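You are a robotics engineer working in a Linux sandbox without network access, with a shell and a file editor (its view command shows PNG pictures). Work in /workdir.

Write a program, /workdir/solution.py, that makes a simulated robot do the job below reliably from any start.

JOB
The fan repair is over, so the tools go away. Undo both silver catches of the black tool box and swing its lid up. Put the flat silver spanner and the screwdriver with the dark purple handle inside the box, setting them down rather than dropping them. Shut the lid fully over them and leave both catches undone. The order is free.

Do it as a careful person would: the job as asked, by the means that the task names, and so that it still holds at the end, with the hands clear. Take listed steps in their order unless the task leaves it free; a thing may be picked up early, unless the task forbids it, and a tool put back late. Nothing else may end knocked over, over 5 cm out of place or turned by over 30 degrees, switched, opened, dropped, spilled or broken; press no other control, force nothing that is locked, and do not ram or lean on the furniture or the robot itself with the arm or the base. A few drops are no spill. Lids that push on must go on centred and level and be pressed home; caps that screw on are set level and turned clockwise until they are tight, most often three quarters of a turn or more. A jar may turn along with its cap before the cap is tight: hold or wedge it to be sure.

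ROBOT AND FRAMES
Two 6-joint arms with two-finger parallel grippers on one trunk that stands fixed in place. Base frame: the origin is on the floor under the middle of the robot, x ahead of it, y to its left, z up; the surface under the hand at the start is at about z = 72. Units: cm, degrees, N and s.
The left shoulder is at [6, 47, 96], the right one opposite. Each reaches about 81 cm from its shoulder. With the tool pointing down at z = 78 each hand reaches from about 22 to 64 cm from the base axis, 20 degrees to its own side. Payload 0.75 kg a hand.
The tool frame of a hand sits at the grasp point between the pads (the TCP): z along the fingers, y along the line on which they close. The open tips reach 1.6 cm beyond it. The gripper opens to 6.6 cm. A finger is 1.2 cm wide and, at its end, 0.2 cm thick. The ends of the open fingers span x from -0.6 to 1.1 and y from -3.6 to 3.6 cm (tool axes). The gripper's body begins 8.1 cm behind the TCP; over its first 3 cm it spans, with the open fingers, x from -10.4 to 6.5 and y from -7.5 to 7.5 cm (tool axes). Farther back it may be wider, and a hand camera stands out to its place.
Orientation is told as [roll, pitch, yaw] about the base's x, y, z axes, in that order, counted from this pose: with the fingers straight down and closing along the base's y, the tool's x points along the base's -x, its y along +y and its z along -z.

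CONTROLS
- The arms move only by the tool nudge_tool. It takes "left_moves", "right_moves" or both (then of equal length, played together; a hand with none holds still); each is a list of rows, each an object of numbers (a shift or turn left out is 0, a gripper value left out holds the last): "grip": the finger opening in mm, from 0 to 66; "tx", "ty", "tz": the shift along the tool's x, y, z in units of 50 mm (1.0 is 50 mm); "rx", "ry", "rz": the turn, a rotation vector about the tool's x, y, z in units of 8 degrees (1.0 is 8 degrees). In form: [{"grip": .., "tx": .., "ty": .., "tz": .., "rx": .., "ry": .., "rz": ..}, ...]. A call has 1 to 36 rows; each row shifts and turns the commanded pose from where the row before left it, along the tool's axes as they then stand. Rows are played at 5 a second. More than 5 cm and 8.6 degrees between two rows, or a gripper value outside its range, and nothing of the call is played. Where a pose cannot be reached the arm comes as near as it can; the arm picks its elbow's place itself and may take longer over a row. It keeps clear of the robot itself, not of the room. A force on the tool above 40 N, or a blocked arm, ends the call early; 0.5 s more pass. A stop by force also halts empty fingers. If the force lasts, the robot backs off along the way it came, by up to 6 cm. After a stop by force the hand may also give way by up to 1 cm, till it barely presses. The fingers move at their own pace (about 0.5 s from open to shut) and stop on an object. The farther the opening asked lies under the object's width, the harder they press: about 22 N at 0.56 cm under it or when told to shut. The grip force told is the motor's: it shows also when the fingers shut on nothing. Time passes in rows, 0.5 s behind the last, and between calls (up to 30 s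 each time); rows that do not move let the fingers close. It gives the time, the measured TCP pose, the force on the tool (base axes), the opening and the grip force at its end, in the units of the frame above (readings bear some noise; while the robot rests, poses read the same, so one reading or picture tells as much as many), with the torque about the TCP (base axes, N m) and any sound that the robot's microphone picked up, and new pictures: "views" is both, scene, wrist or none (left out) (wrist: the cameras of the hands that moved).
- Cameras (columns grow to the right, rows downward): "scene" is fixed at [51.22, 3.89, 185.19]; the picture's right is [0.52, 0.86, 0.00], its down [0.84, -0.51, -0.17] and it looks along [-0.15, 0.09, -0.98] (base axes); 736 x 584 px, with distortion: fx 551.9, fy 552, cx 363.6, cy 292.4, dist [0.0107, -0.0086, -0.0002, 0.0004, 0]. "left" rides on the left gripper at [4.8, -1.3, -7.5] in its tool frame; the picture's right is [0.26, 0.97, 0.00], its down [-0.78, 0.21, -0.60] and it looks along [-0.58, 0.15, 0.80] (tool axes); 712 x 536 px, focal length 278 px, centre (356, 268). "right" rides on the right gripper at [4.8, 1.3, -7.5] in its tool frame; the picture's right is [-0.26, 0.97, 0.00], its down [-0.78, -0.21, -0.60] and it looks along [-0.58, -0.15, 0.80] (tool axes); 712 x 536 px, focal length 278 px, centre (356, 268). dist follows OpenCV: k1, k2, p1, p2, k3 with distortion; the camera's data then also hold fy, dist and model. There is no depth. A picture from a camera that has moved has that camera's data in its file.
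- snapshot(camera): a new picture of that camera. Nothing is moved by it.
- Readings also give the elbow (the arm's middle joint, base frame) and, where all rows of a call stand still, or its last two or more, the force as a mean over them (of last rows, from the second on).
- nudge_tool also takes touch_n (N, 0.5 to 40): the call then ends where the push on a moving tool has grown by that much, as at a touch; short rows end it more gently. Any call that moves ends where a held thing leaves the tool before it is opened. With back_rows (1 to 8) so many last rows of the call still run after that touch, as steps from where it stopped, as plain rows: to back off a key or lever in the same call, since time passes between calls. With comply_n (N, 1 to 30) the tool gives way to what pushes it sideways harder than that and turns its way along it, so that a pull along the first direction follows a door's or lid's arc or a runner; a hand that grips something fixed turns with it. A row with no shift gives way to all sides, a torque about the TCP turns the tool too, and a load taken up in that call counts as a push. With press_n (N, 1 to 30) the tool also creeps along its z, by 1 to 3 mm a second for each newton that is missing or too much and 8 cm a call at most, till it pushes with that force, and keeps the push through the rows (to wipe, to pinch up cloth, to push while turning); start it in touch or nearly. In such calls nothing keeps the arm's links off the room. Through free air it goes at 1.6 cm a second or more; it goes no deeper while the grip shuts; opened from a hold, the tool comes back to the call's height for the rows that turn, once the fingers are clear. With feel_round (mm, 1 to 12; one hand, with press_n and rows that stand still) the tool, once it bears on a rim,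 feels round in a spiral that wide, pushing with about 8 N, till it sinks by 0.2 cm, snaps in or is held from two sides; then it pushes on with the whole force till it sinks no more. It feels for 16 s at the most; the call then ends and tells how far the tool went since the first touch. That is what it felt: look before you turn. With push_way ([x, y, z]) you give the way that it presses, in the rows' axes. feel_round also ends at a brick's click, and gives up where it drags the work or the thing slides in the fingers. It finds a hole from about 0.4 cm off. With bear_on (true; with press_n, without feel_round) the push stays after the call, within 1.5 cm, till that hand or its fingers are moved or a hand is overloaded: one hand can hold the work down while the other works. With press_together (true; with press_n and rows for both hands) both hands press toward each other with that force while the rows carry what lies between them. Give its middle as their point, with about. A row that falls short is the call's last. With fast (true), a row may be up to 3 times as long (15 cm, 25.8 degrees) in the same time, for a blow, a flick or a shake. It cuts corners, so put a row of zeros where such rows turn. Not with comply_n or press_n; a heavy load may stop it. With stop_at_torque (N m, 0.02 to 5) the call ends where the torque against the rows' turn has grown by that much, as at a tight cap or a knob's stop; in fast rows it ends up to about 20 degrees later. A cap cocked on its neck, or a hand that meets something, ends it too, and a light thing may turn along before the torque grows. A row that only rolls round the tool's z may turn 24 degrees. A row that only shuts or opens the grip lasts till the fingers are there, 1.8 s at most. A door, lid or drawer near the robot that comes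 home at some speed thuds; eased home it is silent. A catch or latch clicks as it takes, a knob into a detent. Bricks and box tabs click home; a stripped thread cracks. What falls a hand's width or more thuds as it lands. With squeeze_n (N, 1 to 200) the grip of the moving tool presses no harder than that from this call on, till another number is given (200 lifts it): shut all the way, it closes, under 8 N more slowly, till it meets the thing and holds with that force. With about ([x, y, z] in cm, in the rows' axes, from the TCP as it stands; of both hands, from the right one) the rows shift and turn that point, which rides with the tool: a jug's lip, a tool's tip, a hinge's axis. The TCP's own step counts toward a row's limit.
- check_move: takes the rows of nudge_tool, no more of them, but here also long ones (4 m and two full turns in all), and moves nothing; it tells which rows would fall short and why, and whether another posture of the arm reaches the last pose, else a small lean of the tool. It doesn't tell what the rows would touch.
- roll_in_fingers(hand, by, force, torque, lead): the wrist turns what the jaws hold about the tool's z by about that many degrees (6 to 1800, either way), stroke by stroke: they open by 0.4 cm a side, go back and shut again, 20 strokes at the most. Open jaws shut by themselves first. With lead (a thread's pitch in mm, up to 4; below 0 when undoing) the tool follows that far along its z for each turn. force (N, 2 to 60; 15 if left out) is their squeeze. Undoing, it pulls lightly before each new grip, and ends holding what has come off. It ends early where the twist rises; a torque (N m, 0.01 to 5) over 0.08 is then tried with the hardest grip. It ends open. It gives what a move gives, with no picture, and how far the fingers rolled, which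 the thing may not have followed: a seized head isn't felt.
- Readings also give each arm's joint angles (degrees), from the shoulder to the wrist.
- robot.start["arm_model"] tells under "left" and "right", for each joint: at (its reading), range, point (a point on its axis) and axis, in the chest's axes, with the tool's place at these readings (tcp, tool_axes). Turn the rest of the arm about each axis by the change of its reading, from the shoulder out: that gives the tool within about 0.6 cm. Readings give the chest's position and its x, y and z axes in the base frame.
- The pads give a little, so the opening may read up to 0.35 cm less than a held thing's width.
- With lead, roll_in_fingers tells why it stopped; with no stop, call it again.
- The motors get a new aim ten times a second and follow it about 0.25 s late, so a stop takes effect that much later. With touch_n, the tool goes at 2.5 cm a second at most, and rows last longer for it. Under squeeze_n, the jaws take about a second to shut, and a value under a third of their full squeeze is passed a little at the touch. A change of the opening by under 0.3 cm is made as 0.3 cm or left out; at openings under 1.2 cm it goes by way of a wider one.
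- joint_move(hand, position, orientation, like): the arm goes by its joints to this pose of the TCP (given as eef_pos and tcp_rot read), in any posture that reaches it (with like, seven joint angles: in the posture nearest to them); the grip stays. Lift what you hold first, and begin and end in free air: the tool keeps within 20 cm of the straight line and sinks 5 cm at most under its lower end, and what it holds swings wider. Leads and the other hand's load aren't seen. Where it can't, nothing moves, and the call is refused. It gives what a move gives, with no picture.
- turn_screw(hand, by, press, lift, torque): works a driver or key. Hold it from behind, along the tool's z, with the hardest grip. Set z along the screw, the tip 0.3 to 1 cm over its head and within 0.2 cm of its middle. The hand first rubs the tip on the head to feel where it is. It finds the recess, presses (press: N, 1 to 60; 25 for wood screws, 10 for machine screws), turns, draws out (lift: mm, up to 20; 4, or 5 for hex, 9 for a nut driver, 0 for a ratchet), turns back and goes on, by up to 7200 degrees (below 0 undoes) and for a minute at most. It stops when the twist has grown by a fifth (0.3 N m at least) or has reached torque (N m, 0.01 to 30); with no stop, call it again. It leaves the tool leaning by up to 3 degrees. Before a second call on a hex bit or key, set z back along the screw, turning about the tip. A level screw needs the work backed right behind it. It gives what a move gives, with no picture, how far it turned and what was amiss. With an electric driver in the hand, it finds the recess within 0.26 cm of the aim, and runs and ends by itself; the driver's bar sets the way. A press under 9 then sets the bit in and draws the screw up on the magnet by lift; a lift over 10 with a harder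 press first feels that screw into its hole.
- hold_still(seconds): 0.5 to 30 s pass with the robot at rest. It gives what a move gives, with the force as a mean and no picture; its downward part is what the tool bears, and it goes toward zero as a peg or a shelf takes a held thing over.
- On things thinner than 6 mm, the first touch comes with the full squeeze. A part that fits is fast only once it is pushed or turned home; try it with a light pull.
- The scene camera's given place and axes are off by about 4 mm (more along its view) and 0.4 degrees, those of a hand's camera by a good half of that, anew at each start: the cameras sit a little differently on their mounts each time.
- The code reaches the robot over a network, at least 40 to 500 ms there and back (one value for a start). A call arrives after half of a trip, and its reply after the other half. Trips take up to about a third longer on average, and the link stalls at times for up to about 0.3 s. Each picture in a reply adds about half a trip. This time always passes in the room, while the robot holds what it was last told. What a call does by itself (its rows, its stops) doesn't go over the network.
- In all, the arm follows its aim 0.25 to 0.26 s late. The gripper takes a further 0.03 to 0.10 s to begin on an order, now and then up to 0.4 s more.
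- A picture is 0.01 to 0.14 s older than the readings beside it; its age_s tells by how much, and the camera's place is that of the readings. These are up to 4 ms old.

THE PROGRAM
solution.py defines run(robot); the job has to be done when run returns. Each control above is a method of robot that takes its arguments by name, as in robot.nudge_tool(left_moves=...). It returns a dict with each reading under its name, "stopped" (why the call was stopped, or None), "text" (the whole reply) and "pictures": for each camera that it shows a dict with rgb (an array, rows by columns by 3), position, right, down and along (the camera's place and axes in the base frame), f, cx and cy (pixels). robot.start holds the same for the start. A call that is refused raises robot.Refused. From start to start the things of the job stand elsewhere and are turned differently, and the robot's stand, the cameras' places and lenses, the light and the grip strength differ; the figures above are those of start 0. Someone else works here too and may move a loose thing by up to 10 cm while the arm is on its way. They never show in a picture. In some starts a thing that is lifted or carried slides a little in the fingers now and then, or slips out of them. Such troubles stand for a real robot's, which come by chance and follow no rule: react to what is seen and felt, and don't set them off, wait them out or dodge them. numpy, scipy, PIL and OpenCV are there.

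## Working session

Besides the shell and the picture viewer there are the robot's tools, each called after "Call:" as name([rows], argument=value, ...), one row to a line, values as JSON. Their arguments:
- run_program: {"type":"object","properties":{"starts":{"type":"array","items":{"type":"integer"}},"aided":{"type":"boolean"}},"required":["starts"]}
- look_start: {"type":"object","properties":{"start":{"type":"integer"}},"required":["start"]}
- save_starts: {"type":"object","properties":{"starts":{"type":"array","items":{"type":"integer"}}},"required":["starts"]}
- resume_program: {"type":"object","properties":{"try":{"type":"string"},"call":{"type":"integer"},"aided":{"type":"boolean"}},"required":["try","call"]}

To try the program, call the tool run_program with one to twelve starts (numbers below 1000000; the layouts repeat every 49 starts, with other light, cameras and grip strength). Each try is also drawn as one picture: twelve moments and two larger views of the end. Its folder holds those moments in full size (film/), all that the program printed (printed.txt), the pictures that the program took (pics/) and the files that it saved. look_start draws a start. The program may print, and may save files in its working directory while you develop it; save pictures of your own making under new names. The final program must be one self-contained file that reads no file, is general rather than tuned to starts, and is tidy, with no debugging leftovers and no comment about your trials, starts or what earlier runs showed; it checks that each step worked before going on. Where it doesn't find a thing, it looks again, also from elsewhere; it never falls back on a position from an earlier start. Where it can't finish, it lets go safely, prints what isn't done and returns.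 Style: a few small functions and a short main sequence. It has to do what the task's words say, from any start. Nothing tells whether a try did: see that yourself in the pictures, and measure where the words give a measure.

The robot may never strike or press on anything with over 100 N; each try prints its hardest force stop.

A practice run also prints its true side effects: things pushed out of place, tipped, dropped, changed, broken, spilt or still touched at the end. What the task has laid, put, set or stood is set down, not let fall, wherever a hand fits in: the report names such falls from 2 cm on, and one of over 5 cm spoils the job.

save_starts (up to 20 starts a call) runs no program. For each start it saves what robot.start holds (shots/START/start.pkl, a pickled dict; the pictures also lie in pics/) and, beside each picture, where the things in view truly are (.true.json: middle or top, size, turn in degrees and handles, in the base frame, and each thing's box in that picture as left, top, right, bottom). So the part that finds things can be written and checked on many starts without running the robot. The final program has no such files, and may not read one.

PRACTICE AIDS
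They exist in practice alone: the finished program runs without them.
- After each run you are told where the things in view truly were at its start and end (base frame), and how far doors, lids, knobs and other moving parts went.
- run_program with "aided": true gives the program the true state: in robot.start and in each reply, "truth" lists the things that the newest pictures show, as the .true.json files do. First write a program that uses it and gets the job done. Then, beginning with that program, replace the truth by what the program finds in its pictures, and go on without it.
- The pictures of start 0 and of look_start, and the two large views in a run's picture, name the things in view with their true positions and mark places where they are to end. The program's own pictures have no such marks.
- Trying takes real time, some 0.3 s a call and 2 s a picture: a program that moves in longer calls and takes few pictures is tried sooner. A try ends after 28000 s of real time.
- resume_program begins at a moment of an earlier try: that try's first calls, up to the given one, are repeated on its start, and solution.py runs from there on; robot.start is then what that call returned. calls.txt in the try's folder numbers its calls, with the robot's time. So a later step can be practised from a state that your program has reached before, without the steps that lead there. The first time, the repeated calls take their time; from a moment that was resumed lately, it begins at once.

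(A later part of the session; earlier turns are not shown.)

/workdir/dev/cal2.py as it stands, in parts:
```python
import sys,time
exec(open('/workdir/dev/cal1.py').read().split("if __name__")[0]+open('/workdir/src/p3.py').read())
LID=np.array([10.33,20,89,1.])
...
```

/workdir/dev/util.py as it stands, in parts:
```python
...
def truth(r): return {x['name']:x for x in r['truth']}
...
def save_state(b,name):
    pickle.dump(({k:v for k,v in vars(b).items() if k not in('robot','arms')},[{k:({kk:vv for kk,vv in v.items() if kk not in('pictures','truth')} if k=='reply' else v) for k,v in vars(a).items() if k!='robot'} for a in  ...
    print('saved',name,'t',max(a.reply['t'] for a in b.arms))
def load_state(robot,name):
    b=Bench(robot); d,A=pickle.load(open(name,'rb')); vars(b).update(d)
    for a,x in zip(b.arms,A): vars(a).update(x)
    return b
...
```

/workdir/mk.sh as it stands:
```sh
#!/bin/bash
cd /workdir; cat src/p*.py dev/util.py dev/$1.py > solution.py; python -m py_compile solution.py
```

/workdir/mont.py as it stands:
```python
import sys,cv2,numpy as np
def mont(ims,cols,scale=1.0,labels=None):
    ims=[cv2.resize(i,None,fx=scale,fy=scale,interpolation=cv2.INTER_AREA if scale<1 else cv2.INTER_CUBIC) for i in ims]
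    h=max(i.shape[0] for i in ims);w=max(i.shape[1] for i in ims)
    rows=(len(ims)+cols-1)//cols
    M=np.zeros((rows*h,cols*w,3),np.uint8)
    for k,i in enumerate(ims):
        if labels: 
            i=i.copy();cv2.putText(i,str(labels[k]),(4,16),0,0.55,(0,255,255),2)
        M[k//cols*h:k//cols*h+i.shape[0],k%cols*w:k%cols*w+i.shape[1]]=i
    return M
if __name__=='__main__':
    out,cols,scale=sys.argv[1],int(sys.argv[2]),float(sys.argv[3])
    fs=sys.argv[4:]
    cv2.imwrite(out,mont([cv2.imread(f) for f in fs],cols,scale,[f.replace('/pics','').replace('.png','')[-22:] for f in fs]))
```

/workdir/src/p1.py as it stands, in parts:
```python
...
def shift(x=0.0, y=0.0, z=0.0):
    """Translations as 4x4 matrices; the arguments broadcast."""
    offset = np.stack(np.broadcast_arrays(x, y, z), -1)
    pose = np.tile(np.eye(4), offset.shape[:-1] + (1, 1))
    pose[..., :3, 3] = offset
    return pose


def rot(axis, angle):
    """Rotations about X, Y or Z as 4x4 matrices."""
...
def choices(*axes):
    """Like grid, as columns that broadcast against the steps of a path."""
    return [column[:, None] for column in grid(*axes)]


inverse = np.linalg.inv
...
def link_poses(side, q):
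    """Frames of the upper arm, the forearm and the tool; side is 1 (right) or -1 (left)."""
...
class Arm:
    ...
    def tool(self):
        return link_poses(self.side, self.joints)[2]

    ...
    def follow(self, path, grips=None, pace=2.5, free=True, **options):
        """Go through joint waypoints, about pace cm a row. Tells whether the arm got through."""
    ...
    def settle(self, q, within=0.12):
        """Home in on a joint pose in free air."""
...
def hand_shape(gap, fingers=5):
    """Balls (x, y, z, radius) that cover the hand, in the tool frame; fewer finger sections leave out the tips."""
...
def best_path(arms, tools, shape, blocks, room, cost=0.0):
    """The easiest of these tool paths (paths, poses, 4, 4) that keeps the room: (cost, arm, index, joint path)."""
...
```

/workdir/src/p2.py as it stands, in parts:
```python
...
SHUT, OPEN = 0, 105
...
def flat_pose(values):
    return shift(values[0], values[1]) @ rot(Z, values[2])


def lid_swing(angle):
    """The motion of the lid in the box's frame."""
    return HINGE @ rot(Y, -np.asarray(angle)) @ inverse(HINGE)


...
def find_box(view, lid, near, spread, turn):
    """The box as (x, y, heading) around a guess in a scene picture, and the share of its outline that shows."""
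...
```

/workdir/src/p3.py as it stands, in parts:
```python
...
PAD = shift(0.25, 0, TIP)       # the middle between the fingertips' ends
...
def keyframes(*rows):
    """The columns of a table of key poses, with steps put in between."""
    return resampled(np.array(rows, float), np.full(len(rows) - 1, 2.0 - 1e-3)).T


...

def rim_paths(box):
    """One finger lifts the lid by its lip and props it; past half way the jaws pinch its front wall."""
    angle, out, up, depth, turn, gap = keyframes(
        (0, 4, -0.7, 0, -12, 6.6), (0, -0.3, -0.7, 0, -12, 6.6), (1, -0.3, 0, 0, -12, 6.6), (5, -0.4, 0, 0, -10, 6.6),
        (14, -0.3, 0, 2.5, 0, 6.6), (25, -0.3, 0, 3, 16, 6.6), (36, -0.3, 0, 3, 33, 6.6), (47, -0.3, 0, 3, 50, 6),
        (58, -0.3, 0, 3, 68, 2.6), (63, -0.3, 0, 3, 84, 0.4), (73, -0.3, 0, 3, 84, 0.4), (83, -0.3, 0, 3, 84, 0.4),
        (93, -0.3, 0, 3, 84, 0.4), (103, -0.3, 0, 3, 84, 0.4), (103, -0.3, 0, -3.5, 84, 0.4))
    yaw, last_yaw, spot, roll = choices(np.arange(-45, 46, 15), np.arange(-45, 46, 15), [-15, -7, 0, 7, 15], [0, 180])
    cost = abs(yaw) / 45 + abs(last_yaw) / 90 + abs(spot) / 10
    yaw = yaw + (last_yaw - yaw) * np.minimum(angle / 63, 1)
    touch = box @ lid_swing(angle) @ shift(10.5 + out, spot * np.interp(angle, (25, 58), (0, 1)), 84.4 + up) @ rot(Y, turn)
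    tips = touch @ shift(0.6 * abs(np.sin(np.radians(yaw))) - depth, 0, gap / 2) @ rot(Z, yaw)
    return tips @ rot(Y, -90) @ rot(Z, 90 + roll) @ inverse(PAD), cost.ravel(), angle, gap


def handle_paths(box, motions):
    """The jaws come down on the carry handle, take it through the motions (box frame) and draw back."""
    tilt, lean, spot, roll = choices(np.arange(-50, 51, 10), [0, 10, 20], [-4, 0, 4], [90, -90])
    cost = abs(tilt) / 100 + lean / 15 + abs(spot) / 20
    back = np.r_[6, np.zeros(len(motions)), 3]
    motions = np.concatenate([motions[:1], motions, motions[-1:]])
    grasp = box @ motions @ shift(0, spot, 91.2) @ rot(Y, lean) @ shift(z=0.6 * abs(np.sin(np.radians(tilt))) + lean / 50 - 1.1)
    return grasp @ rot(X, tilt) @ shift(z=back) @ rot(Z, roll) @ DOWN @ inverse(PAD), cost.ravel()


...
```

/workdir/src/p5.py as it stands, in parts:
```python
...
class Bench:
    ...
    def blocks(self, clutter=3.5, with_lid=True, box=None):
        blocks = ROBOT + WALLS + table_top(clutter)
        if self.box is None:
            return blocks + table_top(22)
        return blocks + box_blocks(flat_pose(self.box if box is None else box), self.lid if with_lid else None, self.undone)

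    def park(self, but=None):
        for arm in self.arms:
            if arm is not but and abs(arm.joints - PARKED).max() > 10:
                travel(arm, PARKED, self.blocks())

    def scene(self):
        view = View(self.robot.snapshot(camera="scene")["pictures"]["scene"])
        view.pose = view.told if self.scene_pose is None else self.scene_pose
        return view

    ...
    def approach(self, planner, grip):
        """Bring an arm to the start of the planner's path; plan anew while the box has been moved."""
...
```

View /workdir/v/a.png

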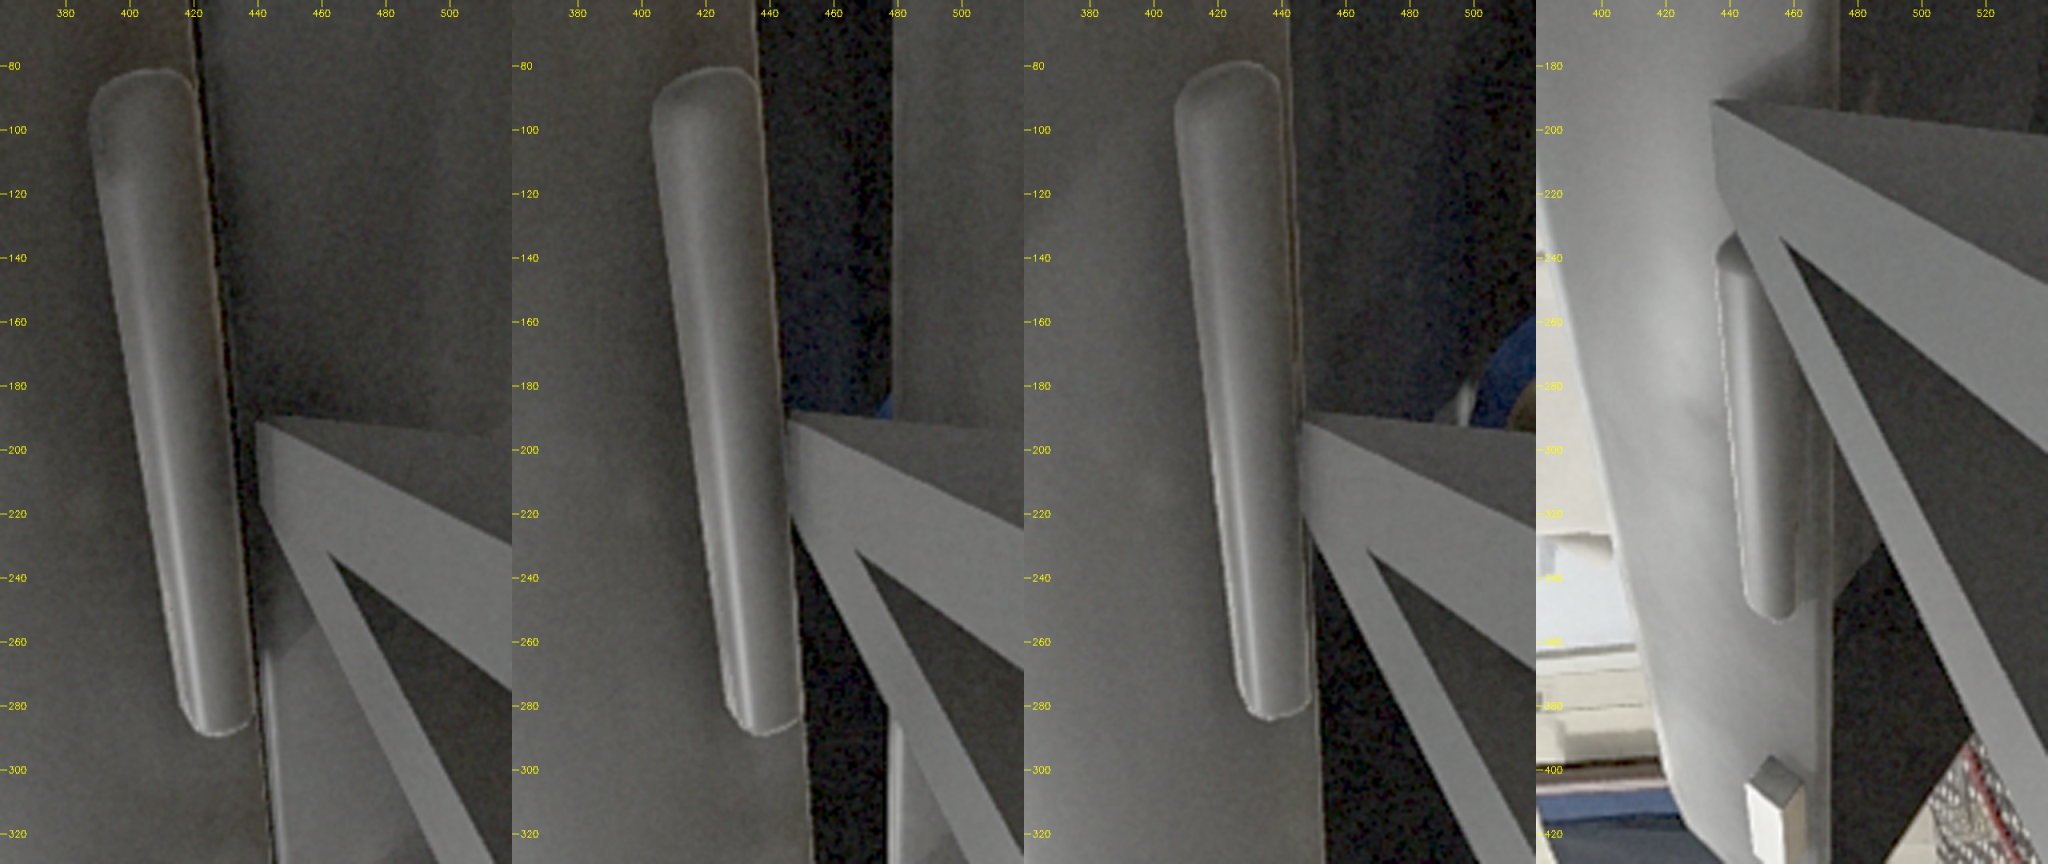

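```bash
cd /workdir; cat > dev/e12.py <<'E'
def rp(box,keys):
    angle, out, up, depth, turn, gap = keyframes(*keys)
    yaw, spot, roll = choices(np.arange(-45, 46, 15), [0], [0, 180])
    cost = abs(yaw) / 15
    touch = box @ lid_swing(angle) @ shift(10.5 + out, spot, 84.4 + up) @ rot(Y, turn)
    tips = touch @ shift(0.6 * abs(np.sin(np.radians(yaw))) - depth, 0, gap / 2) @ rot(Z, yaw)
    return tips @ rot(Y, -90) @ rot(Z, 90 + roll) @ inverse(PAD), cost.ravel(), angle, gap
def short(r):
    th=truth(r); return 'lid %s box %s %s'%(th['tool box lid']['now'],th['tool box']['centre'][:2],th['tool box']['yaw'])
def run(robot):
    b=load_state(robot,'/workdir/runs/014_start4/s2.pkl')
    for s in (-35,-45,-25):
        keys=[(0,4,-.7,0,s,6.6),(0,-.2,-.7,0,s,6.6),(1,-.2,0,0,s,6.6),(6,-.2,0,0,s,6.6),(6,-.2,0,1.2,s,6.6),(10,-.2,0,1.2,0,6.6),(12,-.2,0,2.5,5,6.6),(2,-.2,0,2.5,0,6.6),(1,-.2,0,0,-5,6.6),(0,.5,0,0,-10,6.6),(0,4,0,0,-10,6.6)]
        G={}
        def planner():
            T,c,G['ang'],G['gap']=rp(flat_pose(b.box),keys); r=best_path(b.arms,T,hand_shape(6.6,2),b.blocks(with_lid=False),.5,c); print('plan',r[0],r[2]); return r
        arm,path=b.approach(planner,6.6); arm.settle(path[0]); arm.heard=''
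        B=inverse(flat_pose(b.box))
        for i in range(1,len(path)):
            ok=arm.follow(path[i:i+1],pace=.8,free=False,views='wrist' if i in(6,8,10,12) else 'none')
            tip=(B@arm.tool@PAD)[:3,3]
            print(s,i,G['ang'][i].round(),tip,tip-(B@link_poses(arm.side,path[i])[2]@PAD)[:3,3],short(arm.reply),arm.heard)
E
./mk.sh e12
```

```text
(no output)
```

Call:
resume_program(try="014_start4", call=66, aided=true)

```text
start 4: the program ran to its end; ended at 390 s after 88 calls; force stops 0; side effects: tool box lid is still touched; picture: runs/015_start4/film.png
truly, at the start (base frame, cm): left tool box catch middle [39.6, 6.2, 84.3], turned to 0.0 degrees (shut 0.0, open 100.0); right tool box catch middle [39.6, -16.2, 84.3], turned to 0.0 degrees (shut 0.0, open 100.0); tool box lid middle [50.8, -5.0, 88.7], turned to -0.0 degrees (shut 0.0, open 105.0); spanner middle [39.8, 20.7, 72.4], turned -7.0 degrees; tool box middle [50.9, -5.0, 78.1], turned -90.0 degrees; cross-head screwdriver middle [33.6, -0.7, 73.5], turned -71.0 degrees
truly, at the end (base frame, cm): left tool box catch middle [40.1, 6.4, 81.4], turned to 100.0 degrees (shut 0.0, open 100.0); right tool box catch middle [39.2, -16.0, 81.4], turned to 100.0 degrees (shut 0.0, open 100.0); tool box lid middle [52.2, -5.3, 88.9], turned to 1.3 degrees (shut 0.0, open 105.0); spanner middle [39.8, 20.7, 72.4], turned -7.0 degrees; tool box middle [52.1, -5.3, 78.1], turned -92.0 degrees; cross-head screwdriver middle [33.6, -0.7, 73.5], turned -71.0 degrees; tape measure middle [57.6, -13.6, 75.7], turned 88.0 degrees; steel parts dish middle [58.0, 22.0, 73.3], turned -90.0 degrees
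truly, parts that move: left tool box catch turns from 0 (shut) to 100 (open) degrees: 0 at the start, 0 to 100 on the way, 100 at the end; right tool box catch turns from 0 (shut) to 100 (open) degrees: 0 at the start, 0 to 100 on the way, 100 at the end; tool box lid turns from 0 (shut) to 105 (open) degrees: -0 at the start, -0 to 11.8 on the way, 1.3 at the end
d -0.0 box [56.9, -5.4] -93.0 
-45 12 12.0 [ 8.37  0.11 89.21] [ 1.37  0.24 -2.53] lid -0.0 box [56.9, -5.4] -93.0 
-45 13 7.0 [ 9.29 -0.29 84.98] [ 1.86 -0.15 -5.07] lid -0.0 box [56.9, -5.4] -93.0 
-45 14 2.0 [ 9.41 -0.19 84.94] [ 1.69 -0.06 -3.41] lid -0.0 box [56.9, -5.4] -93.0 
-45 15 1.0 [10.62 -0.4  83.18] [ 1.76 -0.26 -4.97] lid -0.0 box [56.9, -5.4] -93.0 
-45 16 1.0 [11.8  -0.27 83.09] [ 1.81 -0.13 -4.96] lid -0.0 box [56.9, -5.4] -93.0 
-45 17 0.0 [12.17 -0.37 82.64] [ 1.94 -0.23 -5.22] lid -0.0 box [56.9, -5.4] -93.0 
-45 18 0.0 [12.33 -0.33 82.71] [ 1.87 -0.19 -4.94] lid -0.0 box [56.9, -5.4] -93.0 
-45 19 0.0 [14.13 -0.3  82.9 ] [ 1.91 -0.16 -4.75] lid -0.0 box [56.9, -5.4] -93.0 
-45 20 0.0 [15.86 -0.34 82.98] [ 1.89 -0.19 -4.67] lid -0.0 box [56.9, -5.4] -93.0 
plan 0.4316687108633767 6
plan 0.46656158850919716 6
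-25 1 0.0 [10.99 -0.19 86.99] [-0.01 -0.19  0.3 ] lid -0.0 box [56.9, -5.4] -93.0 
-25 2 0.0 [ 9.   -0.27 87.09] [ 0.09 -0.27  0.4 ] lid -0.0 box [56.9, -5.4] -93.0 
-25 3 1.0 [ 9.   -0.06 87.15] [ 0.12 -0.06 -0.06] lid -0.0 box [56.9, -5.4] -93.0 
-25 4 1.0 [ 9.08  0.02 87.17] [ 0.23  0.02 -0.57] lid 0.0 box [56.9, -5.4] -93.0 
-25 5 4.0 [ 8.97 -0.06 87.99] [ 0.28 -0.06 -0.59] lid 2.3 box [56.9, -5.4] -93.0 
-25 6 6.0 [ 8.78 -0.16 88.8 ] [ 0.29 -0.16 -0.62] lid 4.7 box [56.9, -5.4] -93.0 
-25 7 6.0 [ 8.42 -0.54 89.4 ] [ 0.44 -0.54  0.29] lid 6.8 box [57.0, -5.3] -93.0 
-25 8 6.0 [ 7.97 -0.49 88.65] [ 0.51 -0.49 -0.16] lid 5.2 box [57.0, -5.3] -93.0 
-25 9 8.0 [ 8.31 -0.33 89.66] [ 0.49 -0.32 -0.34] lid 7.2 box [57.0, -5.3] -93.0 
-25 10 10.0 [ 8.53 -0.2  90.75] [ 0.31 -0.2  -0.34] lid 9.5 box [57.0, -5.4] -93.0 
-25 11 11.0 [ 7.82 -0.26 91.23] [ 0.22 -0.26 -0.17] lid 10.9 box [57.0, -5.4] -93.0 
-25 12 12.0 [ 7.12 -0.37 91.59] [ 0.16 -0.37 -0.15] lid 11.8 box [57.0, -5.4] -93.0 
-25 13 7.0 [ 7.51 -0.17 89.72] [ 0.11 -0.17 -0.33] lid 6.2 box [57.0, -5.4] -93.0 
-25 14 2.0 [ 7.78 -0.11 88.41] [ 0.11 -0.11  0.07] lid 2.4 box [57.0, -5.4] -93.0 
-25 15 1.0 [ 8.46  0.27 88.09] [-0.36  0.27 -0.06] lid 1.6 box [57.0, -5.4] -93.0 
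-25 16 1.0 [ 9.24  0.49 88.01] [-0.71  0.49 -0.04] lid 1.4 box [56.3, -5.4] -92.0 
-25 17 0.0 [ 9.56  0.51 87.83] [-0.63  0.51 -0.03] lid 1.3 box [55.9, -5.4] -92.0 
-25 18 0.0 [ 9.75  0.59 87.77] [-0.68  0.58  0.12] lid 1.3 box [55.6, -5.4] -92.0 
-25 19 0.0 [11.44  0.65 87.8 ] [-0.74  0.64  0.15] lid 1.3 box [53.9, -5.5] -93.0 
-25 20 0.0 [13.15  0.61 87.9 ] [-0.78  0.61  0.25] lid 1.3 box [52.1, -5.3] -92.0
```

```bash
cd /workdir; cat runs/015_start4/printed.txt | head -40; ls runs/015_start4/pics | grep right.png | tail -14
```

```text
plan 0.7186231446156348 6
-35 1 0.0 [11.48 -0.49 86.25] [ 0.99 -0.5  -0.15] lid -0.0 box [51.3, -5.0] -90.0 
-35 2 0.0 [ 9.07 -0.48 86.28] [ 0.67 -0.48 -0.12] lid -0.0 box [53.7, -4.9] -92.0 
-35 3 1.0 [ 9.08 -0.4  86.55] [ 0.7  -0.4  -0.37] lid -0.0 box [53.7, -4.9] -92.0 
-35 4 1.0 [ 8.48  0.07 87.27] [ 0.13  0.07 -0.17] lid -0.0 box [53.7, -4.9] -92.0 
-35 5 4.0 [ 8.35 -0.13 88.08] [ 0.15 -0.14 -0.18] lid -0.0 box [53.7, -4.9] -92.0 
-35 6 6.0 [ 8.07 -0.11 88.94] [ 0.06 -0.12 -0.15] lid -0.0 box [53.7, -4.9] -92.0 
-35 7 6.0 [ 7.57  0.01 88.68] [ 0.02 -0.   -0.02] lid -0.0 box [53.7, -4.9] -92.0 
-35 8 6.0 [ 7.12  0.03 88.34] [0.01 0.03 0.04] lid -0.0 box [53.7, -4.9] -92.0 
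-35 9 8.0 [ 7.67  0.1  89.53] [ 0.09  0.1  -0.26] lid -0.0 box [53.7, -4.9] -92.0 
-35 10 10.0 [ 8.2   0.2  90.68] [-0.02  0.2  -0.41] lid -0.0 box [53.7, -4.9] -92.0 
-35 11 11.0 [ 7.56 -0.01 91.29] [-0.02 -0.01 -0.1 ] lid -0.0 box [53.7, -4.9] -92.0 
-35 12 12.0 [ 7.01 -0.02 91.59] [ 0.06 -0.03 -0.15] lid -0.0 box [53.7, -4.9] -92.0 
-35 13 7.0 [ 7.32  0.16 89.85] [-0.06  0.15 -0.2 ] lid -0.0 box [53.7, -4.9] -92.0 
-35 14 2.0 [ 7.54  0.19 88.88] [-0.13  0.18  0.54] lid -0.0 box [53.7, -4.9] -92.0 
-35 15 1.0 [ 8.72  0.25 88.03] [-0.08  0.24 -0.12] lid -0.0 box [53.7, -4.9] -92.0 
-35 16 1.0 [ 9.98  0.26 87.66] [ 0.03  0.26 -0.39] lid -0.0 box [53.7, -4.9] -92.0 
-35 17 0.0 [10.21  0.21 87.55] [ 0.03  0.2  -0.3 ] lid -0.0 box [53.7, -4.9] -92.0 
-35 18 0.0 [10.44  0.25 87.2 ] [ 0.02  0.24 -0.45] lid -0.0 box [53.7, -4.9] -92.0 
-35 19 0.0 [12.16  0.22 87.19] [-0.01  0.21 -0.46] lid -0.0 box [53.7, -4.9] -92.0 
-35 20 0.0 [13.94  0.36 87.23] [ 0.02  0.35 -0.42] lid -0.0 box [53.7, -4.9] -92.0 
plan 1.9492445172985424 7
plan 1.8446903243444164 7
-45 1 0.0 [13.13  0.44 81.58] [ 3.02  0.58 -4.46] lid -0.0 box [54.0, -5.1] -92.0 
-45 2 0.0 [10.87  0.14 81.68] [ 2.86  0.27 -4.35] lid 3.0 box [55.8, -5.2] -93.0 
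-45 3 1.0 [10.9   0.19 81.93] [ 2.91  0.32 -4.62] lid 1.6 box [56.1, -5.3] -93.0 
-45 4 1.0 [10.83  0.22 82.33] [ 2.87  0.35 -4.73] lid 1.3 box [56.3, -5.3] -93.0 
-45 5 4.0 [10.94  0.28 82.95] [ 3.11  0.41 -4.91] lid 0.2 box [56.5, -5.3] -93.0 
-45 6 6.0 [10.17  0.3  84.75] [ 2.51  0.43 -3.93] lid -0.0 box [56.5, -5.3] -93.0 
-45 7 6.0 [ 9.88  0.79 85.16] [ 2.6   0.92 -3.05] lid -0.0 box [56.7, -5.4] -93.0 
-45 8 6.0 [ 9.63  0.84 84.77] [ 2.72  0.97 -2.97] lid -0.0 box [56.9, -5.4] -93.0 
-45 9 8.0 [ 9.26 -0.33 84.25] [ 1.83 -0.2  -5.31] lid -0.0 box [56.9, -5.4] -93.0 
-45 10 10.0 [ 9.93 -0.06 87.65] [ 1.66  0.08 -3.43] lid -0.0 box [56.9, -5.4] -93.0 
-45 11 11.0 [ 9.14  0.02 88.4 ] [ 1.5   0.16 -3.  ] lid -0.0 box [56.9, -5.4] -93.0 
-45 12 12.0 [ 8.37  0.11 89.21] [ 1.37  0.24 -2.53] lid -0.0 box [56.9, -5.4] -93.0 
-45 13 7.0 [ 9.29 -0.29 84.98] [ 1.86 -0.15 -5.07] lid -0.0 box [56.9, -5.4] -93.0 
-45 14 2.0 [ 9.41 -0.19 84.94] [ 1.69 -0.06 -3.41] lid -0.0 box [56.9, -5.4] -93.0 
-45 15 1.0 [10.62 -0.4  83.18] [ 1.76 -0.26 -4.97] lid -0.0 box [56.9, -5.4] -93.0 
-45 16 1.0 [11.8  -0.27 83.09] [ 1.81 -0.13 -4.96] lid -0.0 box [56.9, -5.4] -93.0 
-45 17 0.0 [12.17 -0.37 82.64] [ 1.94 -0.23 -5.22] lid -0.0 box [56.9, -5.4] -93.0 
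104_right.png
106_right.png
108_right.png
111_right.png
173_right.png
175_right.png
177_right.png
180_right.png
```

```bash
cd /workdir; python - <<'E'
s=open('src/p3.py').read()
a=s.index('def rim_paths'); b=s.index('def handle_paths')
s=s[:a]+'''# Key poses of the lower fingertip at the lid's front edge:
# lid angle, distance out from the edge and up from it, depth under it, the hand's turn against the lid, finger gap.
LIFT_BY_LIP = [(0, 4, -0.7, 0, -15, 6.6), (0, -0.2, -0.7, 0, -15, 6.6), (1, -0.2, 0, 0, -22, 6.6),
               (5, -0.3, 0, 0, -30, 6.6), (6, -0.3, 0, 1.3, -26, 6.6)]
SWING_BY_RIM = [(10, -0.3, 0, 1.6, -5, 6.6), (15, -0.3, 0, 2.8, 2, 6.6), (25, -0.3, 0, 3, 16, 6.6),
                (36, -0.3, 0, 3, 33, 6.6), (47, -0.3, 0, 3, 50, 6), (58, -0.3, 0, 3, 68, 2.6),
                *[(angle, -0.3, 0, 3, 84, 0) for angle in range(63, 104, 10)],
                (103, -0.3, 0, 3, 84, 4), (103, -0.3, 0, -3.5, 84, 4)]
LOWER_BY_LIP = [(4, -0.3, 0, 1.2, -20, 6.6), (3, 0.4, 0, 0, -25, 6.6), (0, 0.4, -0.4, 0, -15, 6.6),
                (0, 1.3, -0.4, 0, -15, 6.6), (0, 2, 1, 0, -15, 6.6), (0, 5, 1, 0, -15, 6.6)]


def rim_paths(box, keys):
    """One finger carries the lid by its lip, then by its rim; near upright the jaws pinch its front wall."""
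    angle, out, up, depth, turn, gap = keys
    yaw, last_yaw, spot, roll = choices(np.arange(-45, 46, 15), np.arange(-45, 46, 15), [-15, -7, 0, 7, 15], [0, 180])
    cost = abs(yaw) / 45 + abs(last_yaw) / 90 + abs(spot) / 10
    yaw = yaw + (last_yaw - yaw) * np.minimum(angle / 63, 1)
    touch = box @ lid_swing(angle) @ shift(10.5 + out, spot * np.interp(angle, (25, 58), (0, 1)), 84.4 + up) @ rot(Y, turn)
    tips = touch @ shift(0.6 * abs(np.sin(np.radians(yaw))) - depth, 0, np.where(turn < 80, gap / 2, 0.2)) @ rot(Z, yaw)
    return tips @ rot(Y, -90) @ rot(Z, 90 + roll) @ inverse(PAD), cost.ravel()


'''+s[b:]
open('src/p3.py','w').write(s)
E
cat > dev/e13.py <<'E'
def short(r):
    th=truth(r); return 'lid %s box %s %s t%s'%(th['tool box lid']['now'],th['tool box']['centre'],th['tool box']['yaw'],th['tool box']['tilt']) if 'tool box' in th and 'tool box lid' in th else ''
def run(robot):
    b=load_state(robot,'/workdir/runs/014_start4/s2.pkl')
    for table in (LIFT_BY_LIP+SWING_BY_RIM, SWING_BY_RIM[::-1]+LOWER_BY_LIP):
        keys=keyframes(*table)
        def planner():
            T,c=rim_paths(flat_pose(b.box),keys); r=best_path(b.arms,T,hand_shape(6.6,2),b.blocks(with_lid=False),.5,c); print('plan',r[0],r[2]); return r
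        arm,path=b.approach(planner,keys[5,0]); arm.settle(path[0]); arm.heard=''
        B=inverse(flat_pose(b.box))
        for i in range(1,len(path)):
            ok=arm.follow(path[i:i+1],keys[5,i],pace=.8,free=False,views='both' if i%4==0 else 'none')
            tip=(B@arm.tool@PAD)[:3,3]
            print(i,keys[:,i].round(1),tip-(B@link_poses(arm.side,path[i])[2]@PAD)[:3,3],arm.gap,short(arm.reply),arm.heard)
            if not ok: print('STOP'); return
        b.lid=OPEN-b.lid; b.park(); v=b.scene(); print(find_box(v,OPEN,b.box,12,30),find_box(v,SHUT,b.box,12,30)); save_state(b,'s%d'%b.lid)
E
./mk.sh e13
```

```text
(no output)
```

Call:
resume_program(try="014_start4", call=66, aided=true)

```text
start 4: the program crashed; ended at 285 s after 49 calls; force stops 0; side effects: none; picture: runs/016_start4/film.png
truly, at the start (base frame, cm): left tool box catch middle [39.6, 6.2, 84.3], turned to 0.0 degrees (shut 0.0, open 100.0); right tool box catch middle [39.6, -16.2, 84.3], turned to 0.0 degrees (shut 0.0, open 100.0); tool box lid middle [50.8, -5.0, 88.7], turned to -0.0 degrees (shut 0.0, open 105.0); spanner middle [39.8, 20.7, 72.4], turned -7.0 degrees; tool box middle [50.9, -5.0, 78.1], turned -90.0 degrees; cross-head screwdriver middle [33.6, -0.7, 73.5], turned -71.0 degrees
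truly, at the end (base frame, cm): left tool box catch middle [37.6, 5.8, 81.4], turned to 100.0 degrees (shut 0.0, open 100.0); right tool box catch middle [37.2, -16.6, 81.4], turned to 100.0 degrees (shut 0.0, open 100.0); tool box lid middle [67.5, -5.9, 93.8], turned to 105.0 degrees (shut 0.0, open 105.0); spanner middle [39.8, 20.7, 72.4], turned -7.0 degrees; tool box middle [49.9, -5.6, 78.1], turned -91.0 degrees; cross-head screwdriver middle [33.6, -0.7, 73.5], turned -71.0 degrees; tape measure middle [55.5, -13.7, 75.7], turned 89.0 degrees; pliers middle [46.2, -13.5, 73.2], turned 89.0 degrees; masking tape middle [50.2, 5.4, 73.6], turned 89.0 degrees
truly, parts that move: left tool box catch turns from 0 (shut) to 100 (open) degrees: 0 at the start, 0 to 100 on the way, 100 at the end; right tool box catch turns from 0 (shut) to 100 (open) degrees: 0 at the start, 0 to 100 on the way, 100 at the end; tool box lid turns from 0 (shut) to 105 (open) degrees: -0 at the start, -0 to 105 on the way, 105 at the end
3.  59.   4.3] [ 0.18 -0.28 -0.39] 4.32 lid 50.8 box [50.5, -5.3, 78.1] -90.0 t0 
20 [58.  -0.3  0.   3.  68.   2.6] [ 0.15 -0.31 -0.16] 2.67 lid 56.6 box [50.1, -5.5, 78.1] -91.0 t0 
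21 [60.5 -0.3  0.   3.  76.   1.3] [ 0.06 -0.24 -0.03] 1.27 lid 59.6 box [50.0, -5.6, 78.1] -91.0 t0 
22 [63.  -0.3  0.   3.  84.   0. ] [ 0.08 -0.25 -0.27] 0.39 lid 62.0 box [50.0, -5.6, 78.1] -91.0 t0 
23 [68.  -0.3  0.   3.  84.   0. ] [-0.08 -0.13 -0.28] 0.39 lid 67.3 box [50.0, -5.6, 78.1] -91.0 t0 
24 [73.  -0.3  0.   3.  84.   0. ] [ 0.05 -0.2  -0.35] 0.39 lid 72.1 box [50.0, -5.6, 78.1] -91.0 t0 
25 [78.  -0.3  0.   3.  84.   0. ] [ 0.04 -0.12 -0.5 ] 0.39 lid 77.1 box [50.0, -5.6, 78.1] -91.0 t0 
26 [83.  -0.3  0.   3.  84.   0. ] [ 0.14 -0.13 -0.57] 0.39 lid 82.2 box [49.9, -5.6, 78.2] -91.0 t0 
27 [88.  -0.3  0.   3.  84.   0. ] [-0.02 -0.08 -0.74] 0.39 lid 87.8 box [49.9, -5.6, 78.1] -91.0 t0 
28 [93.  -0.3  0.   3.  84.   0. ] [-0.08  0.01 -0.85] 0.39 lid 92.9 box [49.9, -5.6, 78.1] -91.0 t0 
29 [98.  -0.3  0.   3.  84.   0. ] [-0.02  0.04 -0.88] 0.39 lid 97.9 box [49.9, -5.6, 78.1] -91.0 t0 
30 [103.   -0.3   0.    3.   84.    0. ] [-0.01  0.04 -1.04] 0.39 lid 103.1 box [49.9, -5.6, 78.1] -91.0 t0 
31 [103.   -0.3   0.    3.   84.    2. ] [-0.06  0.01 -0.29] 2.06 lid 105.0 box [49.9, -5.6, 78.1] -91.0 t0 
32 [103.   -0.3   0.    3.   84.    4. ] [0.04 0.06 0.16] 3.96 lid 105.0 box [49.9, -5.6, 78.1] -91.0 t0 
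33 [103.   -0.3   0.   -0.3  84.    4. ] [ 0.05 -0.    0.09] 3.96 lid 105.0 box [49.9, -5.6, 78.1] -91.0 t0 
34 [103.   -0.3   0.   -3.5  84.    4. ] [ 0.2  -0.23  0.03] 3.96 lid 105.0 box [49.9, -5.6, 78.1] -91.0 t0 
(array([ 50.74,  -5.88, 179.65]), np.float32(0.6048697)) (array([ 50.79,  -4.37, 178.86]), np.float32(0.59044224))
saved s105 t 271.8
plan 1.3357302504495638 246
plan 1.2010096795385423 246
plan 1.2005789068971957 246
plan 1.2010556322452413 246
plan 1.200087106478089 246
Traceback (most recent call last):
  File "solution.py", line 716, in run
    arm,path=b.approach(planner,keys[5,0]); arm.settle(path[0]); arm.heard=''
             ~~~~~~~~~~^^^^^^^^^^^^^^^^^^^
  File "solution.py", line 635, in approach
    raise Unfinished("the tool box does not stay in its place")
<run_path>.Unfinished: the tool box does not stay in its place
```

```bash
cd /workdir; cat $(ls -d runs/* | tail -1)/printed.txt
```

```text
plan 1.3432460744013865 246
1 [  0.    1.9  -0.7   0.  -15.    6.6] [ 0.08 -0.27  0.15] 6.56 lid -0.0 box [50.9, -5.0, 78.1] -90.0 t0 
2 [  0.   -0.2  -0.7   0.  -15.    6.6] [ 0.14 -0.18  0.1 ] 6.56 lid -0.0 box [50.9, -5.0, 78.1] -90.0 t0 
3 [  0.5  -0.2  -0.3   0.  -18.5   6.6] [ 0.17 -0.28  0.02] 6.56 lid -0.0 box [50.9, -5.0, 78.1] -90.0 t0 
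4 [  1.   -0.2   0.    0.  -22.    6.6] [ 0.33 -0.24 -0.45] 6.6 lid 0.0 box [50.9, -5.0, 78.1] -90.0 t0 
5 [  3.   -0.2   0.    0.  -26.    6.6] [ 0.47 -0.21 -0.74] 6.6 lid 1.3 box [50.9, -5.0, 78.1] -90.0 t0 
6 [  5.   -0.3   0.    0.  -30.    6.6] [ 0.56 -0.25 -0.78] 6.6 lid 3.1 box [50.9, -5.0, 78.1] -90.0 t0 
7 [  5.5  -0.3   0.    0.7 -28.    6.6] [ 0.68 -0.44 -0.19] 6.6 lid 4.7 box [51.0, -4.9, 78.1] -90.0 t0 
8 [  6.   -0.3   0.    1.3 -26.    6.6] [ 0.96 -0.53 -0.65] 6.6 lid 3.4 box [51.0, -4.9, 78.1] -90.0 t0 
9 [  8.   -0.3   0.    1.5 -15.5   6.6] [ 0.57 -0.35 -0.57] 6.6 lid 6.1 box [51.1, -4.9, 78.1] -90.0 t0 
10 [10.  -0.3  0.   1.6 -5.   6.6] [ 0.48 -0.27 -0.48] 6.6 lid 8.7 box [51.1, -4.9, 78.1] -90.0 t0 
11 [12.5 -0.3  0.   2.2 -1.5  6.6] [ 0.47 -0.27 -0.57] 6.6 lid 10.9 box [51.1, -4.9, 78.1] -90.0 t0 
12 [15.  -0.3  0.   2.8  2.   6.6] [ 0.29 -0.26 -0.28] 6.6 lid 13.9 box [51.1, -4.9, 78.1] -90.0 t0 
13 [20.  -0.3  0.   2.9  9.   6.6] [ 0.23 -0.32 -0.46] 6.59 lid 18.5 box [51.1, -4.9, 78.1] -90.0 t0 
14 [25.  -0.3  0.   3.  16.   6.6] [ 0.29 -0.41 -0.34] 6.59 lid 23.9 box [51.1, -4.9, 78.1] -90.0 t0 
15 [30.5 -0.3  0.   3.  24.5  6.6] [ 0.26 -0.27 -0.74] 6.6 lid 28.4 box [51.1, -5.0, 78.1] -90.0 t0 
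16 [36.  -0.3  0.   3.  33.   6.6] [ 0.23 -0.19 -0.63] 6.6 lid 34.2 box [51.1, -5.0, 78.1] -90.0 t0 
17 [41.5 -0.3  0.   3.  41.5  6.3] [ 0.18 -0.26 -0.64] 6.33 lid 39.5 box [51.0, -5.0, 78.1] -90.0 t0 
18 [47.  -0.3  0.   3.  50.   6. ] [ 0.21 -0.41 -0.8 ] 6.06 lid 44.3 box [51.0, -5.0, 78.1] -90.0 t0 
19 [52.5 -0.3  0.   3.  59.   4.3] [ 0.18 -0.28 -0.39] 4.32 lid 50.8 box [50.5, -5.3, 78.1] -90.0 t0 
20 [58.  -0.3  0.   3.  68.   2.6] [ 0.15 -0.31 -0.16] 2.67 lid 56.6 box [50.1, -5.5, 78.1] -91.0 t0 
21 [60.5 -0.3  0.   3.  76.   1.3] [ 0.06 -0.24 -0.03] 1.27 lid 59.6 box [50.0, -5.6, 78.1] -91.0 t0 
22 [63.  -0.3  0.   3.  84.   0. ] [ 0.08 -0.25 -0.27] 0.39 lid 62.0 box [50.0, -5.6, 78.1] -91.0 t0 
23 [68.  -0.3  0.   3.  84.   0. ] [-0.08 -0.13 -0.28] 0.39 lid 67.3 box [50.0, -5.6, 78.1] -91.0 t0 
24 [73.  -0.3  0.   3.  84.   0. ] [ 0.05 -0.2  -0.35] 0.39 lid 72.1 box [50.0, -5.6, 78.1] -91.0 t0 
25 [78.  -0.3  0.   3.  84.   0. ] [ 0.04 -0.12 -0.5 ] 0.39 lid 77.1 box [50.0, -5.6, 78.1] -91.0 t0 
26 [83.  -0.3  0.   3.  84.   0. ] [ 0.14 -0.13 -0.57] 0.39 lid 82.2 box [49.9, -5.6, 78.2] -91.0 t0 
27 [88.  -0.3  0.   3.  84.   0. ] [-0.02 -0.08 -0.74] 0.39 lid 87.8 box [49.9, -5.6, 78.1] -91.0 t0 
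28 [93.  -0.3  0.   3.  84.   0. ] [-0.08  0.01 -0.85] 0.39 lid 92.9 box [49.9, -5.6, 78.1] -91.0 t0 
29 [98.  -0.3  0.   3.  84.   0. ] [-0.02  0.04 -0.88] 0.39 lid 97.9 box [49.9, -5.6, 78.1] -91.0 t0 
30 [103.   -0.3   0.    3.   84.    0. ] [-0.01  0.04 -1.04] 0.39 lid 103.1 box [49.9, -5.6, 78.1] -91.0 t0 
31 [103.   -0.3   0.    3.   84.    2. ] [-0.06  0.01 -0.29] 2.06 lid 105.0 box [49.9, -5.6, 78.1] -91.0 t0 
32 [103.   -0.3   0.    3.   84.    4. ] [0.04 0.06 0.16] 3.96 lid 105.0 box [49.9, -5.6, 78.1] -91.0 t0 
33 [103.   -0.3   0.   -0.3  84.    4. ] [ 0.05 -0.    0.09] 3.96 lid 105.0 box [49.9, -5.6, 78.1] -91.0 t0 
34 [103.   -0.3   0.   -3.5  84.    4. ] [ 0.2  -0.23  0.03] 3.96 lid 105.0 box [49.9, -5.6, 78.1] -91.0 t0 
(array([ 50.74,  -5.88, 179.65]), np.float32(0.6048697)) (array([ 50.79,  -4.37, 178.86]), np.float32(0.59044224))
saved s105 t 271.8
plan 1.3357302504495638 246
plan 1.2010096795385423 246
plan 1.2005789068971957 246
plan 1.2010556322452413 246
plan 1.200087106478089 246
Traceback (most recent call last):
  File "solution.py", line 716, in run
    arm,path=b.approach(planner,keys[5,0]); arm.settle(path[0]); arm.heard=''
             ~~~~~~~~~~^^^^^^^^^^^^^^^^^^^
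  File "solution.py", line 635, in approach
    raise Unfinished("the tool box does not stay in its place")
<run_path>.Unfinished: the tool box does not stay in its place
```

```bash
cd /workdir; ls runs/016_start4/pics | grep png | tail -32 | tr '\n' ' '; python - <<'E'
import cv2,numpy as np,glob
from mont import mont
P=sorted(glob.glob('runs/016_start4/pics/*_scene.png'))
R=sorted(glob.glob('runs/016_start4/pics/*_right.png'))
g=lambda f:(255*(cv2.imread(f)/255)**.6).astype(np.uint8)
cv2.imwrite('v/a.png',mont([g(P[-6]),g(P[-1]),g(R[-1]),g(R[-3])],2,1))
E
```

```text
092_scene.png 094_scene.png 099_right.png 099_scene.png 103_right.png 103_scene.png 107_right.png 107_scene.png 111_right.png 111_scene.png 115_right.png 115_scene.png 119_right.png 119_scene.png 123_right.png 123_scene.png 127_right.png 127_scene.png 131_scene.png 133_scene.png 135_scene.png 137_scene.png 139_scene.png 141_scene.png 
```

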